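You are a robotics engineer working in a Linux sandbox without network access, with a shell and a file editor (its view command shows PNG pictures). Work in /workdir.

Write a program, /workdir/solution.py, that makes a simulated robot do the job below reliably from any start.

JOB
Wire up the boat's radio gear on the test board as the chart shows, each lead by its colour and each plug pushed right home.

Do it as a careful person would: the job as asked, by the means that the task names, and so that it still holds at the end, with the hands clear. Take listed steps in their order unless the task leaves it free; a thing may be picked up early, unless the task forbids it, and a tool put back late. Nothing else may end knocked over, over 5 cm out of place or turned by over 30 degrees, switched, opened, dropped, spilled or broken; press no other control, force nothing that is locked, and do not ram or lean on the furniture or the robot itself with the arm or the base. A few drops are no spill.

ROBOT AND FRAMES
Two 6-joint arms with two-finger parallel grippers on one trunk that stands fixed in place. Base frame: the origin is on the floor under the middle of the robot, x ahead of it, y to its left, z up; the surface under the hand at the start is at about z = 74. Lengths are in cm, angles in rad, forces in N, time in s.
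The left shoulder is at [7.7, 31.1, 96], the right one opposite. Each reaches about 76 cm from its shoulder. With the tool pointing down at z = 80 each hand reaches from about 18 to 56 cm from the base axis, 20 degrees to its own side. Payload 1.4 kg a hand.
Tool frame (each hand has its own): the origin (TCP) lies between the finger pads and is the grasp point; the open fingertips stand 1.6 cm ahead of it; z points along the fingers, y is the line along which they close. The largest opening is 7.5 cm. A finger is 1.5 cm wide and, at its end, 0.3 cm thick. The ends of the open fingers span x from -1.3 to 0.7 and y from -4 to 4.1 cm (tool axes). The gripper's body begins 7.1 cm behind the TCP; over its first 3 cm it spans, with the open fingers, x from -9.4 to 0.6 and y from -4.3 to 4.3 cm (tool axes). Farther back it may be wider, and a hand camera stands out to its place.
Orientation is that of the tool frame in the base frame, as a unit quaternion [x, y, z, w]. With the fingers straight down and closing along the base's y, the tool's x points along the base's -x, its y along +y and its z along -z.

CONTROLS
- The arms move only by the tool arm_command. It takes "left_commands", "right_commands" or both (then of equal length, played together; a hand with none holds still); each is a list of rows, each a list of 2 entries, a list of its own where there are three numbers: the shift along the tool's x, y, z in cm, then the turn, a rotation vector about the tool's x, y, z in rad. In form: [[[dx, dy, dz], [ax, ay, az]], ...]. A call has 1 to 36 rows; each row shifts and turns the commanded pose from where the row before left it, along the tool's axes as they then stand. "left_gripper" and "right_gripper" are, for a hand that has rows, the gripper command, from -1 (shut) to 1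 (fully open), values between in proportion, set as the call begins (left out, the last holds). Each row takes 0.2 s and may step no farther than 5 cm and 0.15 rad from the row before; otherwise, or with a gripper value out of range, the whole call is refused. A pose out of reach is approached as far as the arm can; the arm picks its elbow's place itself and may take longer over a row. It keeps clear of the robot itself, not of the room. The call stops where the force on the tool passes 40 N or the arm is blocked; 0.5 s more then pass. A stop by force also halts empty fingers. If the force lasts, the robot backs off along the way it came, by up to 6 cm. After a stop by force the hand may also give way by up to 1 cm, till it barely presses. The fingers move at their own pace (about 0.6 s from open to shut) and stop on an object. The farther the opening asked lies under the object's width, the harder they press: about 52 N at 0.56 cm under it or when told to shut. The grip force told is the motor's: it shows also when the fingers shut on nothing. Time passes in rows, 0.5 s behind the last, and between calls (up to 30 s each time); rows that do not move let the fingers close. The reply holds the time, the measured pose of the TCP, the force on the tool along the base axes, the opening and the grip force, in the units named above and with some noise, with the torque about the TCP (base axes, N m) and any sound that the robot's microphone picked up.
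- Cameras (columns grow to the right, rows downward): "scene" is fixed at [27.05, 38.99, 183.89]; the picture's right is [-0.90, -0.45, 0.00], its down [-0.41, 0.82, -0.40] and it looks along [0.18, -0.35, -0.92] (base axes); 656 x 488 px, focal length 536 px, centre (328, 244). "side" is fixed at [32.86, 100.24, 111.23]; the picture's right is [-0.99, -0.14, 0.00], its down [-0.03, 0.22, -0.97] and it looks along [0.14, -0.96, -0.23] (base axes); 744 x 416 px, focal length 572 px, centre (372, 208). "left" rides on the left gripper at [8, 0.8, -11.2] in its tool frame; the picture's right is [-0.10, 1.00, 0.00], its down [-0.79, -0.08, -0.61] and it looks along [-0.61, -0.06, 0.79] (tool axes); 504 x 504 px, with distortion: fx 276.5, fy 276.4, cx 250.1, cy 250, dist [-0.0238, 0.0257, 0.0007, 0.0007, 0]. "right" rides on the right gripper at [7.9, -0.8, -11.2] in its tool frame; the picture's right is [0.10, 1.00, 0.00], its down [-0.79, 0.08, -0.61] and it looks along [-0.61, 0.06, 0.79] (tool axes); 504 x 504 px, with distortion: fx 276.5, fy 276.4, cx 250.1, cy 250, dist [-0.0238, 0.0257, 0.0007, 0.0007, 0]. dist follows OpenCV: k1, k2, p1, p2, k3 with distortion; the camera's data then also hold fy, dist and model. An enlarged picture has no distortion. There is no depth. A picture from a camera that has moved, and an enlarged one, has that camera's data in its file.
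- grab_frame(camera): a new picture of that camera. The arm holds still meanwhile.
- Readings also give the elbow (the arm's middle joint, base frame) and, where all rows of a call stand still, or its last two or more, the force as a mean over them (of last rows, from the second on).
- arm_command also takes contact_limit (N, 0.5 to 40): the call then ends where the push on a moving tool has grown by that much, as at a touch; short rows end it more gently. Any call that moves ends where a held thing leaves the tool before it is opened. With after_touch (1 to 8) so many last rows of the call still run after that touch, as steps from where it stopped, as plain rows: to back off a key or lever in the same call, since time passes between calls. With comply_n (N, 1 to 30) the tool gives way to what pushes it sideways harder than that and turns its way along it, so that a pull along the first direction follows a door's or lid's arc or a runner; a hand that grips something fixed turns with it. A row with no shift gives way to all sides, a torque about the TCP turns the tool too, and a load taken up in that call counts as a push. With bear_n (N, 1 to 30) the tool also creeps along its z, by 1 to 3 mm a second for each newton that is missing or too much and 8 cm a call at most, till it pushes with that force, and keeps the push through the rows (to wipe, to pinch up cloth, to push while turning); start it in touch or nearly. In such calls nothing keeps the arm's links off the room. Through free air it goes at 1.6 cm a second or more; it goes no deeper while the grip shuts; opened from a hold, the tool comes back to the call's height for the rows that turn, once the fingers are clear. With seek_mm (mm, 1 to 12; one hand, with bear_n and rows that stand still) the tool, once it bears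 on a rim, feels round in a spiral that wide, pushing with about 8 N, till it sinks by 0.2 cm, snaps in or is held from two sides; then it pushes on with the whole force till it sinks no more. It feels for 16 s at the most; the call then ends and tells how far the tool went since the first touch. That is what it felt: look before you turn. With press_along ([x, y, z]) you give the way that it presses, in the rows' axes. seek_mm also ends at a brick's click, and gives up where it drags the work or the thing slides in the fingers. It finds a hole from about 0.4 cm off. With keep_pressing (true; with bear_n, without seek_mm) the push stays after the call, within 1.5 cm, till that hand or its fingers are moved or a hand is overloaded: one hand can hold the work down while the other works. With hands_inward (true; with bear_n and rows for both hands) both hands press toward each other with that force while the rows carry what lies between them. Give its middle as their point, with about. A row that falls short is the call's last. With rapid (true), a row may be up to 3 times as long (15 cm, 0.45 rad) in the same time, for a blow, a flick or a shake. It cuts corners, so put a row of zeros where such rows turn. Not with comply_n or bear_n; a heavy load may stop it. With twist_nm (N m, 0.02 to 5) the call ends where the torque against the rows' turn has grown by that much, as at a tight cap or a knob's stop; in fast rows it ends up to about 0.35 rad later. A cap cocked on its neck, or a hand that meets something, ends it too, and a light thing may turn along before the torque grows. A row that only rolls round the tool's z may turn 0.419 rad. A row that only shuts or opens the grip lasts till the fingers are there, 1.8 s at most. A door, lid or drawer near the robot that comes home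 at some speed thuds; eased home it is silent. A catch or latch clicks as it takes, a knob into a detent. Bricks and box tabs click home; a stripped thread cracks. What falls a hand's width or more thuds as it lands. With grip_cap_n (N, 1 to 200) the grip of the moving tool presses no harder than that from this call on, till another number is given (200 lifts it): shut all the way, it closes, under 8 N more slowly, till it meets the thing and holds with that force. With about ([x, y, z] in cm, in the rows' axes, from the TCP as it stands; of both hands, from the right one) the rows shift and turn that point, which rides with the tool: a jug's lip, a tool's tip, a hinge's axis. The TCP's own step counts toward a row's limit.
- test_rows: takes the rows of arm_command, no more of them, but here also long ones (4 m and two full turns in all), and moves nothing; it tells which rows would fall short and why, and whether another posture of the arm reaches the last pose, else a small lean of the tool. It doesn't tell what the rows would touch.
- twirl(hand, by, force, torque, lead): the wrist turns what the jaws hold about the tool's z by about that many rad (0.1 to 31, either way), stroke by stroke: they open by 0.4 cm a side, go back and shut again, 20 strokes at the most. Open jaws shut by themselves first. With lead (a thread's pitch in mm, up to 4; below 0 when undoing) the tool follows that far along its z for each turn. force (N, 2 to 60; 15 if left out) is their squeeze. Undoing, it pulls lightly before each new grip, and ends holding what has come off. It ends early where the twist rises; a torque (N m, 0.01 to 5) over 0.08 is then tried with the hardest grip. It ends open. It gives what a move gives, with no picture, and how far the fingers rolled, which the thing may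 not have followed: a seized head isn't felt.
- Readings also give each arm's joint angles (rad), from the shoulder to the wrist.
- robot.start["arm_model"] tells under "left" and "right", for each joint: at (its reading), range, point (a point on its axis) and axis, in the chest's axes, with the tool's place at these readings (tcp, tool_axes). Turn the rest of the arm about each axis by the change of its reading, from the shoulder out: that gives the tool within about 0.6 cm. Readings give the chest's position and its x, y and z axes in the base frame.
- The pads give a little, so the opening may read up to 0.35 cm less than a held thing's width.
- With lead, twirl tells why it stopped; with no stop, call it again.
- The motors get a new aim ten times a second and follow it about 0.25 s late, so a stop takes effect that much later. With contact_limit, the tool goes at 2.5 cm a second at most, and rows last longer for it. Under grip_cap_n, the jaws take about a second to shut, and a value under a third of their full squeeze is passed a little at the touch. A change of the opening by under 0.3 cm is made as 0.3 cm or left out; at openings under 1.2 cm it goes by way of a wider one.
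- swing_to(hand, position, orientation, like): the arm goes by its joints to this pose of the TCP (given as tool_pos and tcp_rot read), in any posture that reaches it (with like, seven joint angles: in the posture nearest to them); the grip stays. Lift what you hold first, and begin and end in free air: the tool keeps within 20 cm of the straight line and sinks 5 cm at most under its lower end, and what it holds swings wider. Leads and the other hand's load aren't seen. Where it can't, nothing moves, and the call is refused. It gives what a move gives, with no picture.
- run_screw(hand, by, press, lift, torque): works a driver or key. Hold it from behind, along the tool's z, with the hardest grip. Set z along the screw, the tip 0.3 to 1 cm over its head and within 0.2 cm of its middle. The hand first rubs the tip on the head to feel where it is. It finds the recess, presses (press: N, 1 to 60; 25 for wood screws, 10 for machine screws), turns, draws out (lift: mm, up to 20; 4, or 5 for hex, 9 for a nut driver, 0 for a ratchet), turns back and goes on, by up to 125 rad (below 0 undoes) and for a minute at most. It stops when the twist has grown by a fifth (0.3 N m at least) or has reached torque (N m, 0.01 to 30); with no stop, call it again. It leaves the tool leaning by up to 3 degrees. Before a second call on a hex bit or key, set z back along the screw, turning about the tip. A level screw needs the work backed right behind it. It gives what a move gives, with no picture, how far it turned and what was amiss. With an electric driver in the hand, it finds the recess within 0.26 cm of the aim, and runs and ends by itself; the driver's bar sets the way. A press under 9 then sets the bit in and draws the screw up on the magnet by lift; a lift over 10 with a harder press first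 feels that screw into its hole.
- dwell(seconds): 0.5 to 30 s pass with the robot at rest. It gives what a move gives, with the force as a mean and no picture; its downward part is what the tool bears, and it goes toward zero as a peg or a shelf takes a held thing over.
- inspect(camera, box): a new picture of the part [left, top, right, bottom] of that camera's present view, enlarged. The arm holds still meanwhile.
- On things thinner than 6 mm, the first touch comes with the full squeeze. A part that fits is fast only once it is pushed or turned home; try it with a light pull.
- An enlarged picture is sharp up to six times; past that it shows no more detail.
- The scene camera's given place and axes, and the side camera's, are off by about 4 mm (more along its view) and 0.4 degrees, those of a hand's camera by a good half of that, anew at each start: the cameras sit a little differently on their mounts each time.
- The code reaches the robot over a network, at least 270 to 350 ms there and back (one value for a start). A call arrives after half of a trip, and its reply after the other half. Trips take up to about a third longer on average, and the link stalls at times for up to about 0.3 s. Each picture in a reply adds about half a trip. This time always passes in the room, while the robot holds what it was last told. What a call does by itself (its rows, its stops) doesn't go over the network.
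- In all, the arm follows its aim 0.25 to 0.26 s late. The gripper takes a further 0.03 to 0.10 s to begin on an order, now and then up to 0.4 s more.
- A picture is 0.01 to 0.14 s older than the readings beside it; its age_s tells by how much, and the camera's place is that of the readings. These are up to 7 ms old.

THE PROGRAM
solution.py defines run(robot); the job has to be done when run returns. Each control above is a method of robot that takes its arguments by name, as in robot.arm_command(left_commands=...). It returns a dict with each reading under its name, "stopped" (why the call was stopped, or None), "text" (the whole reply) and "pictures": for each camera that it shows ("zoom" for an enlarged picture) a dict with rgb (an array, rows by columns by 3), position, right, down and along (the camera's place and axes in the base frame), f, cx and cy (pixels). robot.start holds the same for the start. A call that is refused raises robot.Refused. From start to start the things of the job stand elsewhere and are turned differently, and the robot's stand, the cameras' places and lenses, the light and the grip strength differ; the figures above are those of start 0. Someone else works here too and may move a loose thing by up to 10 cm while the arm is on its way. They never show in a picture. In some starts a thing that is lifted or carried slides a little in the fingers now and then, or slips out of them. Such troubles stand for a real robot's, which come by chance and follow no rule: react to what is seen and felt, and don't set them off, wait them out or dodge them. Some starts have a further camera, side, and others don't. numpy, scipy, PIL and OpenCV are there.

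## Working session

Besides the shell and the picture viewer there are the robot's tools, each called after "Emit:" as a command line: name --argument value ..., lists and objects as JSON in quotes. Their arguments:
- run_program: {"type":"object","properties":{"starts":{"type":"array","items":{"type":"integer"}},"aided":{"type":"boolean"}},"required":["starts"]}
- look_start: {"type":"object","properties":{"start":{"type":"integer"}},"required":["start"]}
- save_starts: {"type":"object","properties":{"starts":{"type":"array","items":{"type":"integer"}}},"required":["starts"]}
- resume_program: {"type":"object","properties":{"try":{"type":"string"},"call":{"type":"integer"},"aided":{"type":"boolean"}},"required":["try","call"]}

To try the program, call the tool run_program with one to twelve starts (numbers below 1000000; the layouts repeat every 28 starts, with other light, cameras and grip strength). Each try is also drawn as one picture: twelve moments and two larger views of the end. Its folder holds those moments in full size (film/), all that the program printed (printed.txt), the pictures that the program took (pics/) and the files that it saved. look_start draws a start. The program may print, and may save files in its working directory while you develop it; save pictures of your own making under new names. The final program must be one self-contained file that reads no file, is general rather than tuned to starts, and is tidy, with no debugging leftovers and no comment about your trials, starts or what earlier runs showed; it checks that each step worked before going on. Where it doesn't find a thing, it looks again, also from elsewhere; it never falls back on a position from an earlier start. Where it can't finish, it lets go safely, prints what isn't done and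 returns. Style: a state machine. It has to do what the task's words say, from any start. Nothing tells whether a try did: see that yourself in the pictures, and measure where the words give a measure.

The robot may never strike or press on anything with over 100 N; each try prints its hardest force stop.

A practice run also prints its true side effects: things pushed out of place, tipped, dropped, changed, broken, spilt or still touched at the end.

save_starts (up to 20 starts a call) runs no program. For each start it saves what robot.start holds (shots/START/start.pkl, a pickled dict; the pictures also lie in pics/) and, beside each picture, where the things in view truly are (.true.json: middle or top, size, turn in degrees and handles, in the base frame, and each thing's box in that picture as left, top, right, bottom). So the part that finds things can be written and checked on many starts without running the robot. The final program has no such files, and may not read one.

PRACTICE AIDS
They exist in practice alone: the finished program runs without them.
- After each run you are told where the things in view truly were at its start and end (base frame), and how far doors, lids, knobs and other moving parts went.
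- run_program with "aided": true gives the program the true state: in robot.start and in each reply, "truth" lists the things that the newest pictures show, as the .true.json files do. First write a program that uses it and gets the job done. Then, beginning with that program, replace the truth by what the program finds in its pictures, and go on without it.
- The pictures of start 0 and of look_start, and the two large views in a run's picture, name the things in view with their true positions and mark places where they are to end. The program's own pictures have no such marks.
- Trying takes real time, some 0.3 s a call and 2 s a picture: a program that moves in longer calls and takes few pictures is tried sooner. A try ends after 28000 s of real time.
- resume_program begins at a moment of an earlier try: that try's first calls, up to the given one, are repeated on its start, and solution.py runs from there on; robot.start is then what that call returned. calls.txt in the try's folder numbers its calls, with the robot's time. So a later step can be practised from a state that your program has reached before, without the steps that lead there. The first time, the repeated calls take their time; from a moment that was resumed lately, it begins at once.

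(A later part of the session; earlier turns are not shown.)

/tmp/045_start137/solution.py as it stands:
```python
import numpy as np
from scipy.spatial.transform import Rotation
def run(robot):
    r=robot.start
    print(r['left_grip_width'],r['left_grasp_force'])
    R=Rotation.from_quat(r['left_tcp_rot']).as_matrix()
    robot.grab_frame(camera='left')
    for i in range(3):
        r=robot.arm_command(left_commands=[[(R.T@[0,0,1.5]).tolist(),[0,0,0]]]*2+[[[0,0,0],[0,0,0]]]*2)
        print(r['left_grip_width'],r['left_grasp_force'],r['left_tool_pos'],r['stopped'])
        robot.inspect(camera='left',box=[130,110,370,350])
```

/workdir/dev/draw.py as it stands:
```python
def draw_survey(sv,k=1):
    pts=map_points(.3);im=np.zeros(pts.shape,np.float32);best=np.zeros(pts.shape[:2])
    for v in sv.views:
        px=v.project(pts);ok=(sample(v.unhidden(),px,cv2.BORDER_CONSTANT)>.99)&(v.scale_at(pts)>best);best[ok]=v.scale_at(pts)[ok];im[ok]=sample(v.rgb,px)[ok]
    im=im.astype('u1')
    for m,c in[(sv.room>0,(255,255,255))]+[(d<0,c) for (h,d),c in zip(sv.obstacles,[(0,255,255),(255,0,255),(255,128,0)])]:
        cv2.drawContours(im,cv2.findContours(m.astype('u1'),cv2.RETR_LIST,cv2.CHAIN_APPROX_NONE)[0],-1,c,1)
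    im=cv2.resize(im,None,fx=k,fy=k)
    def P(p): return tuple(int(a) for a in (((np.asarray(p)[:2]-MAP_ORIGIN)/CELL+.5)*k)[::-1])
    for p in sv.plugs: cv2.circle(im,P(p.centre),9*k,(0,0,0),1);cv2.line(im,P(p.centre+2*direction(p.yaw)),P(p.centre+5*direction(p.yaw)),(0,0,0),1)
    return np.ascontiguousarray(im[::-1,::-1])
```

Emit:
run_program --starts '[465,466,468,469,471,474,473,463,464,476,488,501]'

```text
start 465: the program ran to its end; ended at 786 s after 381 calls; force stops 0; side effects: none; picture: runs/058_start465/film.png
truly, at the start (base frame, cm): green lead middle [52.2, 23.8, 74.2]; green plug middle [34.1, 26.5, 74.6], turned 81.0 degrees; green plug middle [70.3, 21.0, 74.6], turned -99.0 degrees; blue lead middle [40.5, -8.2, 74.2]; blue plug middle [42.3, 10.0, 74.6], turned -6.0 degrees; blue plug middle [38.7, -26.4, 74.6], turned 174.0 degrees; yellow lead middle [31.7, -10.5, 74.2]; yellow plug middle [33.1, 10.0, 74.6], turned -4.0 degrees; yellow plug middle [30.5, -31.1, 74.6], turned 176.0 degrees; red lead middle [56.6, -37.1, 74.2]; red plug middle [38.9, -33.5, 74.6], turned 78.0 degrees; red plug middle [74.3, -40.8, 74.6], turned -102.0 degrees; radio test board middle [51.9, -4.0, 80.2], turned -94.0 degrees; scrap tray middle [33.5, 36.0, 75.4], turned -90.0 degrees
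truly, at the end (base frame, cm): green lead middle [37.4, 17.9, 75.9]; green plug middle [46.9, 13.4, 77.7], turned -94.0 degrees; green plug middle [47.3, 19.6, 77.7], turned -94.0 degrees; blue lead middle [38.3, 9.0, 76.0]; blue plug middle [46.2, 2.2, 77.7], turned -94.0 degrees; blue plug middle [46.6, 8.4, 77.7], turned -94.0 degrees; yellow lead middle [35.6, -13.4, 75.8]; yellow plug middle [45.6, -2.8, 77.7], turned -93.0 degrees; yellow plug middle [44.1, -26.2, 77.7], turned -94.0 degrees; red lead middle [35.7, -10.8, 75.9]; red plug middle [45.3, -7.8, 77.7], turned -96.0 degrees; red plug middle [44.7, -16.5, 77.7], turned -94.0 degrees; scrap tray middle [33.5, 36.0, 75.4], turned -90.0 degrees; motor clamp middle [31.8, 52.0, 74.5], turned -95.0 degrees; thumb nut middle [37.3, 52.0, 74.8], turned 0.0 degrees; launch hull middle [47.0, 50.0, 79.0], turned -90.0 degrees
All eight plugs are home.

start 466: the program ran to its end; ended at 935 s after 440 calls; force stops 0; side effects: none; picture: runs/058_start466/film.png
truly, at the start (base frame, cm): green lead middle [47.5, 28.8, 74.2]; green plug middle [29.3, 26.8, 74.6], turned 96.0 degrees; green plug middle [65.7, 30.8, 74.6], turned -84.0 degrees; blue lead middle [38.4, -2.6, 74.2]; blue plug middle [37.2, 15.6, 74.6], turned 4.0 degrees; blue plug middle [39.5, -20.9, 74.6], turned -176.0 degrees; yellow lead middle [41.2, 3.0, 74.2]; yellow plug middle [38.0, 23.3, 74.6], turned 9.0 degrees; yellow plug middle [44.6, -17.3, 74.6], turned -171.0 degrees; red lead middle [49.8, -34.6, 74.2]; red plug middle [31.9, -36.4, 74.6], turned 95.0 degrees; red plug middle [67.8, -33.0, 74.6], turned -85.0 degrees; radio test board middle [53.5, -1.5, 80.2], turned -92.0 degrees; scrap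 tray middle [33.5, 41.0, 75.4], turned -90.0 degrees
truly, at the end (base frame, cm): green lead middle [38.3, 20.5, 76.0]; green plug middle [47.9, 15.7, 77.7], turned -91.0 degrees; green plug middle [48.1, 21.9, 77.7], turned -92.0 degrees; blue lead middle [39.9, 5.2, 76.0]; blue plug middle [47.6, 4.5, 77.7], turned -92.0 degrees; blue plug middle [47.8, 10.7, 77.7], turned -92.0 degrees; yellow lead middle [37.6, -12.4, 76.1]; yellow plug middle [47.1, -0.4, 77.7], turned 87.0 degrees; yellow plug middle [46.4, -24.0, 77.7], turned -90.0 degrees; red lead middle [37.5, -8.9, 75.9]; red plug middle [47.0, -5.5, 77.7], turned -91.0 degrees; red plug middle [46.7, -14.3, 77.7], turned -91.0 degrees; scrap tray middle [33.5, 41.0, 75.4], turned -90.0 degrees; motor clamp middle [31.8, 57.0, 74.5], turned -95.0 degrees; launch hull middle [47.0, 55.0, 79.0], turned -90.0 degrees; thumb nut middle [37.3, 57.0, 74.8], turned 0.0 degrees
All eight plugs are home.

start 468: the program ran to its end; ended at 970 s after 458 calls; force stops 0; side effects: none; picture: runs/058_start468/film.png
truly, at the start (base frame, cm): green lead middle [54.0, 14.3, 74.2]; green plug middle [35.8, 12.7, 74.6], turned 95.0 degrees; green plug middle [72.2, 15.9, 74.6], turned -85.0 degrees; blue lead middle [43.4, -8.6, 74.2]; blue plug middle [43.4, 9.7, 74.6], turned 0.0 degrees; blue plug middle [43.4, -26.9, 74.6], turned 180.0 degrees; yellow lead middle [38.6, -16.1, 74.2]; yellow plug middle [34.5, 4.1, 74.6], turned 12.0 degrees; yellow plug middle [42.8, -36.2, 74.6], turned -168.0 degrees; red lead middle [61.2, -47.8, 74.2]; red plug middle [43.4, -51.0, 74.6], turned 100.0 degrees; red plug middle [79.0, -44.9, 74.6], turned -80.0 degrees; motor clamp middle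 [36.8, 42.0, 74.5], turned -95.0 degrees; thumb nut middle [42.3, 42.0, 74.8], turned 0.0 degrees; scrap tray middle [38.5, 26.0, 75.4], turned -90.0 degrees; new motor middle [39.4, 54.2, 75.1], turned -86.0 degrees
truly, at the end (base frame, cm): green lead middle [36.4, 4.5, 76.0]; green plug middle [46.7, 1.8, 77.7], turned -82.0 degrees; green plug middle [45.9, 8.0, 77.7], turned -83.0 degrees; blue lead middle [40.2, -4.0, 76.2]; blue plug middle [48.1, -9.3, 77.7], turned -83.0 degrees; blue plug middle [47.3, -3.1, 77.7], turned -82.0 degrees; yellow lead middle [40.8, -26.8, 75.7]; yellow plug middle [48.5, -14.3, 77.7], turned -81.0 degrees; yellow plug middle [51.6, -37.6, 77.7], turned -83.0 degrees; red lead middle [40.4, -24.4, 75.9]; red plug middle [49.2, -19.2, 77.7], turned -82.0 degrees; red plug middle [50.4, -28.0, 77.7], turned -82.0 degrees; motor clamp middle [36.8, 42.0, 74.5], turned -95.0 degrees; scrap tray middle [38.5, 26.0, 75.4], turned -90.0 degrees; thumb nut middle [42.3, 42.0, 74.8], turned 0.0 degrees; launch hull middle [52.0, 40.0, 79.0], turned -90.0 degrees
All eight plugs are home.

start 469: the program ran to its end; ended at 827 s after 391 calls; force stops 1, the hardest at 40 N; side effects: none; picture: runs/058_start469/film.png
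truly, at the start (base frame, cm): green lead middle [48.0, 25.9, 74.2]; green plug middle [29.7, 26.3, 74.6], turned 89.0 degrees; green plug middle [66.3, 25.4, 74.6], turned -91.0 degrees; blue lead middle [37.8, -3.1, 74.2]; blue plug middle [36.6, 15.1, 74.6], turned 4.0 degrees; blue plug middle [39.0, -21.4, 74.6], turned -176.0 degrees; yellow lead middle [29.2, -7.5, 74.2]; yellow plug middle [29.9, 13.1, 74.6], turned -2.0 degrees; yellow plug middle [28.5, -28.0, 74.6], turned 178.0 degrees; red lead middle [53.9, -33.7, 74.2]; red plug middle [35.9, -35.5, 74.6], turned 96.0 degrees; red plug middle [71.8, -31.7, 74.6], turned -84.0 degrees; scrap tray middle [33.5, 36.0, 75.4], turned -90.0 degrees; motor clamp middle [31.8, 52.0, 74.5], turned -95.0 degrees; thumb nut middle [37.3, 52.0, 74.8], turned 0.0 degrees; launch hull middle [47.0, 50.0, 79.0], turned -90.0 degrees
truly, at the end (base frame, cm): green lead middle [36.7, 15.2, 76.1]; green plug middle [45.8, 10.1, 77.7], turned -96.0 degrees; green plug middle [46.9, 16.2, 77.7], turned -101.0 degrees; blue lead middle [37.0, 6.8, 76.1]; blue plug middle [43.9, -0.9, 77.7], turned -100.0 degrees; blue plug middle [45.0, 5.2, 77.7], turned -100.0 degrees; yellow lead middle [31.8, -15.3, 75.7]; yellow plug middle [42.8, -5.8, 77.7], turned -100.0 degrees; yellow plug middle [38.8, -29.0, 77.7], turned -99.0 degrees; red lead middle [31.7, -15.0, 76.2]; red plug middle [42.0, -10.7, 77.6], turned 91.0 degrees; red plug middle [40.5, -19.4, 77.7], turned 80.0 degrees; scrap tray middle [33.5, 36.0, 75.4], turned -90.0 degrees; motor clamp middle [31.8, 52.0, 74.5], turned -95.0 degrees; thumb nut middle [37.3, 52.0, 74.8], turned 0.0 degrees; launch hull middle [47.0, 50.0, 79.0], turned -90.0 degrees
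All eight plugs are home.

start 471: the program ran to its end; ended at 888 s after 437 calls; force stops 1, the hardest at 40 N; side effects: none; picture: runs/058_start471/film.png
truly, at the start (base frame, cm): green lead middle [54.6, 15.6, 74.2]; green plug middle [36.3, 16.3, 74.6], turned 88.0 degrees; green plug middle [72.9, 14.9, 74.6], turned -92.0 degrees; blue lead middle [42.2, -17.3, 74.2]; blue plug middle [43.0, 1.0, 74.6], turned -2.0 degrees; blue plug middle [41.4, -35.6, 74.6], turned 178.0 degrees; yellow lead middle [36.4, -20.2, 74.2]; yellow plug middle [38.0, 0.4, 74.6], turned -4.0 degrees; yellow plug middle [34.9, -40.7, 74.6], turned 176.0 degrees; red lead middle [52.9, -44.6, 74.2]; red plug middle [34.9, -46.5, 74.6], turned 96.0 degrees; red plug middle [70.9, -42.9, 74.6], turned -84.0 degrees; motor clamp middle [36.8, 42.0, 74.5], turned -95.0 degrees; thumb nut middle [42.3, 42.0, 74.8], turned 0.0 degrees; scrap tray middle [38.5, 26.0, 75.4], turned -90.0 degrees; new motor middle [39.4, 54.2, 75.1], turned -86.0 degrees
truly, at the end (base frame, cm): green lead middle [36.4, 2.9, 76.3]; green plug middle [45.8, 1.9, 77.7], turned -84.0 degrees; green plug middle [45.4, 8.1, 77.7], turned 94.0 degrees; blue lead middle [38.0, -3.5, 76.0]; blue plug middle [46.6, -9.3, 77.7], turned -86.0 degrees; blue plug middle [46.2, -3.1, 77.7], turned -86.0 degrees; yellow lead middle [38.3, -26.3, 75.7]; yellow plug middle [46.8, -14.3, 77.7], turned -86.0 degrees; yellow plug middle [48.5, -37.7, 77.7], turned -86.0 degrees; red lead middle [38.0, -24.1, 76.0]; red plug middle [47.1, -19.3, 77.7], turned -89.0 degrees; red plug middle [47.7, -28.1, 77.7], turned -87.0 degrees; motor clamp middle [36.8, 42.0, 74.5], turned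 -95.0 degrees; scrap tray middle [38.5, 26.0, 75.4], turned -90.0 degrees; thumb nut middle [42.3, 42.0, 74.8], turned 0.0 degrees; launch hull middle [52.0, 40.0, 79.0], turned -90.0 degrees
All eight plugs are home.

start 474: the program ran to its end; ended at 858 s after 407 calls; force stops 0; side effects: none; picture: runs/058_start474/film.png
truly, at the start (base frame, cm): green lead middle [60.6, 20.9, 74.2]; green plug middle [42.5, 23.1, 74.6], turned 83.0 degrees; blue lead middle [41.1, -14.1, 74.2]; blue plug middle [41.9, 4.2, 74.6], turned -2.0 degrees; blue plug middle [40.4, -32.4, 74.6], turned 178.0 degrees; yellow lead middle [30.7, -8.5, 74.2]; yellow plug middle [33.6, 11.9, 74.6], turned -8.0 degrees; yellow plug middle [28.0, -28.9, 74.6], turned 172.0 degrees; red lead middle [47.4, -44.9, 74.2]; red plug middle [29.5, -42.6, 74.6], turned 82.0 degrees; red plug middle [65.3, -47.4, 74.6], turned -98.0 degrees; radio test board middle [51.0, -11.6, 80.2], turned -91.0 degrees; scrap tray middle [33.5, 31.0, 75.4], turned -90.0 degrees
truly, at the end (base frame, cm): green lead middle [35.7, 8.1, 75.8]; green plug middle [45.2, 5.5, 77.7], turned -91.0 degrees; green plug middle [45.4, 11.7, 77.7], turned -91.0 degrees; blue lead middle [36.4, -0.1, 76.1]; blue plug middle [45.0, -5.7, 77.7], turned -91.0 degrees; blue plug middle [45.1, 0.5, 77.7], turned -91.0 degrees; yellow lead middle [35.2, -21.9, 75.7]; yellow plug middle [44.7, -10.7, 77.7], turned -91.0 degrees; yellow plug middle [44.2, -34.2, 77.7], turned -91.0 degrees; red lead middle [35.2, -18.6, 75.9]; red plug middle [44.6, -15.7, 77.7], turned -92.0 degrees; red plug middle [44.4, -24.5, 77.7], turned -91.0 degrees; scrap tray middle [33.5, 31.0, 75.4], turned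 -90.0 degrees; motor clamp middle [31.8, 47.0, 74.5], turned -95.0 degrees; thumb nut middle [37.3, 47.0, 74.8], turned 0.0 degrees; launch hull middle [47.0, 45.0, 79.0], turned -90.0 degrees
All eight plugs are home.

start 473: the program ran to its end; ended at 825 s after 405 calls; force stops 0; side effects: none; picture: runs/058_start473/film.png
truly, at the start (base frame, cm): green lead middle [61.5, 25.1, 74.3]; green plug middle [43.2, 25.1, 74.6], turned 90.0 degrees; green plug middle [79.8, 25.2, 74.6], turned -90.0 degrees; blue lead middle [38.9, -11.1, 74.2]; blue plug middle [35.1, 6.8, 74.6], turned 12.0 degrees; blue plug middle [42.7, -29.0, 74.6], turned -168.0 degrees; yellow lead middle [34.5, 6.7, 74.2]; yellow plug middle [35.0, 27.3, 74.6], turned -1.0 degrees; yellow plug middle [34.2, -13.9, 74.6], turned 179.0 degrees; red lead middle [51.1, -34.9, 74.2]; red plug middle [33.1, -32.4, 74.6], turned 82.0 degrees; red plug middle [68.9, -37.5, 74.6], turned -98.0 degrees; radio test board middle [54.4, 0.7, 80.4], turned -91.0 degrees; scrap tray middle [33.5, 41.0, 75.4], turned -90.0 degrees
truly, at the end (base frame, cm): green lead middle [40.9, 19.5, 75.7]; green plug middle [49.4, 18.5, 77.7], turned -93.0 degrees; green plug middle [49.6, 24.7, 77.7], turned 88.0 degrees; blue lead middle [40.6, 13.7, 76.2]; blue plug middle [48.9, 7.4, 77.7], turned -93.0 degrees; blue plug middle [49.2, 13.5, 77.7], turned -92.0 degrees; yellow lead middle [38.7, -8.7, 75.7]; yellow plug middle [48.4, 2.3, 77.7], turned -91.0 degrees; yellow plug middle [47.5, -21.1, 77.7], turned -92.0 degrees; red lead middle [38.7, -6.3, 76.0]; red plug middle [48.2, -2.7, 77.7], turned -90.0 degrees; red plug middle [47.9, -11.5, 77.8], turned -92.0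 degrees; scrap tray middle [33.5, 41.0, 75.4], turned -90.0 degrees; motor clamp middle [31.8, 57.0, 74.5], turned -95.0 degrees; thumb nut middle [37.3, 57.0, 74.8], turned 0.0 degrees; launch hull middle [47.0, 55.0, 79.0], turned -90.0 degrees
All eight plugs are home.

start 463: the program ran to its end; ended at 859 s after 399 calls; force stops 1, the hardest at 40 N; side effects: none; picture: runs/058_start463/film.png
truly, at the start (base frame, cm): green lead middle [48.6, 36.3, 74.2]; green plug middle [30.3, 37.3, 74.6], turned 87.0 degrees; green plug middle [66.9, 35.2, 74.6], turned -93.0 degrees; blue lead middle [39.0, -1.9, 74.2]; blue plug middle [35.9, 16.1, 74.6], turned 10.0 degrees; blue plug middle [42.2, -20.0, 74.6], turned -170.0 degrees; yellow lead middle [28.8, -0.8, 74.2]; yellow plug middle [29.8, 19.8, 74.6], turned -3.0 degrees; yellow plug middle [27.9, -21.3, 74.6], turned 177.0 degrees; red lead middle [51.0, -30.7, 74.2]; red plug middle [33.1, -28.5, 74.6], turned 83.0 degrees; red plug middle [68.9, -33.1, 74.6], turned -97.0 degrees; radio test board middle [53.5, 1.9, 80.2], turned -96.0 degrees; scrap tray middle [33.5, 46.0, 75.4], turned -90.0 degrees
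truly, at the end (base frame, cm): green lead middle [39.8, 24.4, 76.0]; green plug middle [49.2, 19.4, 77.7], turned -94.0 degrees; green plug middle [49.8, 25.6, 77.7], turned -96.0 degrees; blue lead middle [40.4, 15.4, 76.0]; blue plug middle [48.0, 8.3, 77.7], turned -96.0 degrees; blue plug middle [48.7, 14.5, 77.7], turned -96.0 degrees; yellow lead middle [36.9, -7.1, 75.7]; yellow plug middle [47.3, 3.3, 77.7], turned -96.0 degrees; yellow plug middle [44.8, -20.0, 77.7], turned -96.0 degrees; red lead middle [36.8, -6.2, 76.2]; red plug middle [46.7, -1.6, 77.7], turned 83.0 degrees; red plug middle [45.9, -10.4, 77.7], turned 84.0 degrees; scrap tray middle [33.5, 46.0, 75.4], turned -90.0 degrees; motor clamp middle [31.8, 62.0, 74.5], turned -95.0 degrees; launch hull middle [47.0, 60.0, 79.0], turned -90.0 degrees; thumb nut middle [37.3, 62.0, 74.8], turned 0.0 degrees
All eight plugs are home.

start 464: the program ran to its end; ended at 1628 s after 793 calls; force stops 0; side effects: none; picture: runs/058_start464/film.png
truly, at the start (base frame, cm): green lead middle [59.1, 26.1, 74.2]; green plug middle [40.8, 25.7, 74.6], turned 91.0 degrees; green plug middle [77.3, 26.3, 74.6], turned -89.0 degrees; blue lead middle [41.8, 0.1, 74.2]; blue plug middle [42.7, 18.4, 74.6], turned -3.0 degrees; blue plug middle [41.0, -18.1, 74.6], turned 177.0 degrees; yellow lead middle [36.2, -3.3, 74.2]; yellow plug middle [38.8, 17.1, 74.6], turned -7.0 degrees; yellow plug middle [33.8, -23.7, 74.6], turned 173.0 degrees; red lead middle [55.2, -28.1, 74.2]; red plug middle [37.4, -30.7, 74.6], turned 97.0 degrees; red plug middle [73.1, -25.5, 74.6], turned -82.0 degrees; radio test board middle [53.5, -1.6, 80.4], turned -96.0 degrees; scrap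 tray middle [38.5, 41.0, 75.4], turned -90.0 degrees
truly, at the end (base frame, cm): green lead middle [42.7, 17.5, 77.1]; green plug middle [51.0, 16.3, 77.7], turned -103.0 degrees; green plug middle [52.2, 22.4, 77.7], turned 81.0 degrees; blue lead middle [39.8, 10.6, 75.9]; blue plug middle [50.0, 11.4, 77.7], turned -102.0 degrees; blue plug middle [48.8, 5.4, 77.7], turned -101.0 degrees; yellow lead middle [36.2, -8.7, 75.7]; yellow plug middle [47.5, 0.5, 77.7], turned -101.0 degrees; yellow plug middle [42.9, -22.5, 77.7], turned -102.0 degrees; red lead middle [38.0, -10.9, 77.5]; red plug middle [46.5, -4.5, 77.7], turned -97.0 degrees; red plug middle [44.8, -13.0, 77.7], turned 78.0 degrees; scrap tray middle [38.5, 41.0, 75.4], turned -90.0 degrees; motor clamp middle [36.8, 57.0, 74.5], turned -95.0 degrees; launch hull middle [52.0, 55.0, 79.0], turned -90.0 degrees
All eight plugs are home.

start 476: the program ran to its end; ended at 821 s after 401 calls; force stops 0; side effects: none; picture: runs/058_start476/film.png
truly, at the start (base frame, cm): green lead middle [55.2, 24.0, 74.2]; green plug middle [37.0, 25.7, 74.6], turned 85.0 degrees; green plug middle [73.4, 22.2, 74.6], turned -96.0 degrees; blue lead middle [44.8, -0.6, 74.2]; blue plug middle [45.1, 17.7, 74.6], turned -1.0 degrees; blue plug middle [44.6, -18.9, 74.6], turned 179.0 degrees; yellow lead middle [37.0, -0.7, 74.2]; yellow plug middle [39.1, 19.8, 74.6], turned -6.0 degrees; yellow plug middle [35.1, -21.1, 74.6], turned 174.0 degrees; red lead middle [55.1, -35.0, 74.2]; red plug middle [37.4, -31.5, 74.6], turned 78.0 degrees; red plug middle [72.8, -38.7, 74.6], turned -102.0 degrees; radio test board middle [55.9, -2.4, 80.3], turned -83.0 degrees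; scrap tray middle [38.5, 41.0, 75.4], turned -90.0 degrees
truly, at the end (base frame, cm): green lead middle [34.2, 13.3, 75.7]; green plug middle [44.1, 13.0, 77.7], turned -78.0 degrees; green plug middle [42.8, 19.0, 77.7], turned -78.0 degrees; blue lead middle [37.0, 6.3, 76.1]; blue plug middle [46.5, 2.0, 77.7], turned -78.0 degrees; blue plug middle [45.2, 8.1, 77.7], turned -78.0 degrees; yellow lead middle [40.6, -16.1, 75.7]; yellow plug middle [47.3, -2.9, 77.7], turned -78.0 degrees; yellow plug middle [52.2, -25.9, 77.6], turned -77.0 degrees; red lead middle [40.2, -15.1, 76.3]; red plug middle [48.4, -7.8, 77.7], turned 102.0 degrees; red plug middle [50.2, -16.4, 77.7], turned 102.0 degrees; scrap tray middle [38.5, 41.0, 75.4], turned -90.0 degrees; motor clamp middle [36.8, 57.0, 74.5], turned -95.0 degrees; thumb nut middle [42.3, 57.0, 74.8], turned 0.0 degrees; launch hull middle [52.0, 55.0, 79.0], turned -90.0 degrees
All eight plugs are home.

start 488: the program ran to its end; ended at 1259 s after 571 calls; force stops 0; side effects: none; picture: runs/058_start488/film.png
truly, at the start (base frame, cm): green lead middle [54.6, 21.3, 74.2]; green plug middle [36.6, 24.4, 74.6], turned 80.0 degrees; green plug middle [72.7, 18.3, 74.6], turned -100.0 degrees; blue lead middle [37.7, -5.4, 74.2]; blue plug middle [38.2, 12.9, 74.6], turned -1.0 degrees; blue plug middle [37.3, -23.7, 74.6], turned 179.0 degrees; yellow lead middle [31.9, -5.2, 74.2]; yellow plug middle [32.8, 15.4, 74.6], turned -2.0 degrees; yellow plug middle [31.1, -25.7, 74.6], turned 178.0 degrees; red lead middle [50.6, -39.9, 74.2]; red plug middle [32.7, -37.6, 74.6], turned 82.0 degrees; red plug middle [68.5, -42.5, 74.6], turned -98.0 degrees; radio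 test board middle [50.5, -8.1, 80.2], turned -98.0 degrees; scrap tray middle [33.5, 36.0, 75.4], turned -90.0 degrees
truly, at the end (base frame, cm): green lead middle [37.7, 14.7, 76.1]; green plug middle [47.0, 9.6, 77.7], turned -96.0 degrees; green plug middle [47.9, 15.8, 77.7], turned -99.0 degrees; blue lead middle [38.0, 5.9, 76.1]; blue plug middle [45.3, -1.4, 77.7], turned -99.0 degrees; blue plug middle [46.3, 4.7, 77.7], turned -98.0 degrees; yellow lead middle [33.6, -16.2, 75.7]; yellow plug middle [44.2, -6.3, 77.7], turned -98.0 degrees; yellow plug middle [41.0, -29.6, 77.7], turned -99.0 degrees; red lead middle [33.5, -15.5, 76.2]; red plug middle [43.7, -11.3, 77.7], turned 80.0 degrees; red plug middle [42.4, -20.0, 77.7], turned 81.0 degrees; scrap tray middle [33.5, 36.0, 75.4], turned -90.0 degrees; motor clamp middle [31.8, 52.0, 74.5], turned -95.0 degrees; thumb nut middle [37.3, 52.0, 74.8], turned 0.0 degrees; launch hull middle [47.0, 50.0, 79.0], turned -90.0 degrees
All eight plugs are home.

start 501: the program ran to its end; ended at 749 s after 377 calls; force stops 0; side effects: none; picture: runs/058_start501/film.png
truly, at the start (base frame, cm): green lead middle [61.5, 25.1, 74.3]; green plug middle [43.2, 25.1, 74.6], turned 90.0 degrees; green plug middle [79.8, 25.2, 74.6], turned -90.0 degrees; blue lead middle [38.9, -11.1, 74.2]; blue plug middle [35.1, 6.8, 74.6], turned 12.0 degrees; blue plug middle [42.7, -29.0, 74.6], turned -168.0 degrees; yellow lead middle [34.5, 6.7, 74.2]; yellow plug middle [35.0, 27.3, 74.6], turned -1.0 degrees; yellow plug middle [34.2, -13.9, 74.6], turned 179.0 degrees; red lead middle [51.1, -34.9, 74.2]; red plug middle [33.1, -32.4, 74.6], turned 82.0 degrees; red plug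 middle [68.9, -37.5, 74.6], turned -98.0 degrees; radio test board middle [54.4, 0.7, 80.4], turned -91.0 degrees; scrap tray middle [33.5, 41.0, 75.4], turned -90.0 degrees
truly, at the end (base frame, cm): green lead middle [38.9, 18.9, 76.0]; green plug middle [47.6, 17.9, 77.7], turned -90.0 degrees; green plug middle [47.6, 24.1, 77.7], turned -84.0 degrees; blue lead middle [39.0, 12.6, 76.2]; blue plug middle [47.7, 6.7, 77.7], turned -90.0 degrees; blue plug middle [47.7, 12.9, 77.7], turned -89.0 degrees; yellow lead middle [38.3, -10.0, 75.8]; yellow plug middle [47.5, 1.7, 77.7], turned -88.0 degrees; yellow plug middle [47.7, -21.8, 77.7], turned -89.0 degrees; red lead middle [38.2, -7.2, 76.1]; red plug middle [47.5, -3.3, 77.8], turned -96.0 degrees; red plug middle [47.6, -12.1, 77.7], turned -89.0 degrees; scrap tray middle [33.5, 41.0, 75.4], turned -90.0 degrees; motor clamp middle [31.8, 57.0, 74.5], turned -95.0 degrees; thumb nut middle [37.3, 57.0, 74.8], turned 0.0 degrees; launch hull middle [47.0, 55.0, 79.0], turned -90.0 degrees
All eight plugs are home.
```

```bash
cd /workdir && ls && cat build.sh && wc -l src/*.py && diff -rq src /tmp/src_058; ls -d tries/* 2>/dev/null | tail -15
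```

```text
__pycache__
build.sh
dev
pics
runs
shots
solution.py
src
start0
v
#!/bin/bash
# build.sh [final] | [RESUME_PKL]
cd /workdir
if [ "$1" = final ]; then cat src/*.py | grep -v '# dev$' > solution.py
else (cat src/*.py; echo "DEV_RESUME='$1'; DEV_FULL=${FULL:-False}; DEV_PEEK=${PEEK:-False}"; cat dev/draw.py dev/wrap.py $EXTRA) > solution.py; fi
python -m py_compile solution.py
   190 src/a_geometry.py
   645 src/b_vision.py
   209 src/c_arms.py
   457 src/d_plan.py
   520 src/e_job.py
  2021 total
```

```bash
cd /workdir && cat dev/sum.sh
```

```text
#!/bin/bash
# sum.sh RUN [pattern] : compact log
grep -E "${2:- (TASK|!!|push|board|END) }" /workdir/runs/$1/dev.txt | sed -E "s/ skews.*//; s/\('spot', array\(/spot /; s/ None//g; s/ False$//; s/  +/ /g; s/\[ /[/g; s/; the commanded.*//; s/arm_command stopped: //" | cut -c1-${W:-150}
```

```bash
cd /workdir && bash dev/sum.sh 058_464 ' (TASK|!!|END|STOPPED|heard|seat) ' | head -90; echo; bash dev/sum.sh 058_488 ' (TASK|!!|END|STOPPED|heard|seat) ' | head -70
```

```text
grep: /workdir/runs/058_464/dev.txt: No such file or directory
grep: /workdir/runs/058_488/dev.txt: No such file or directory
```

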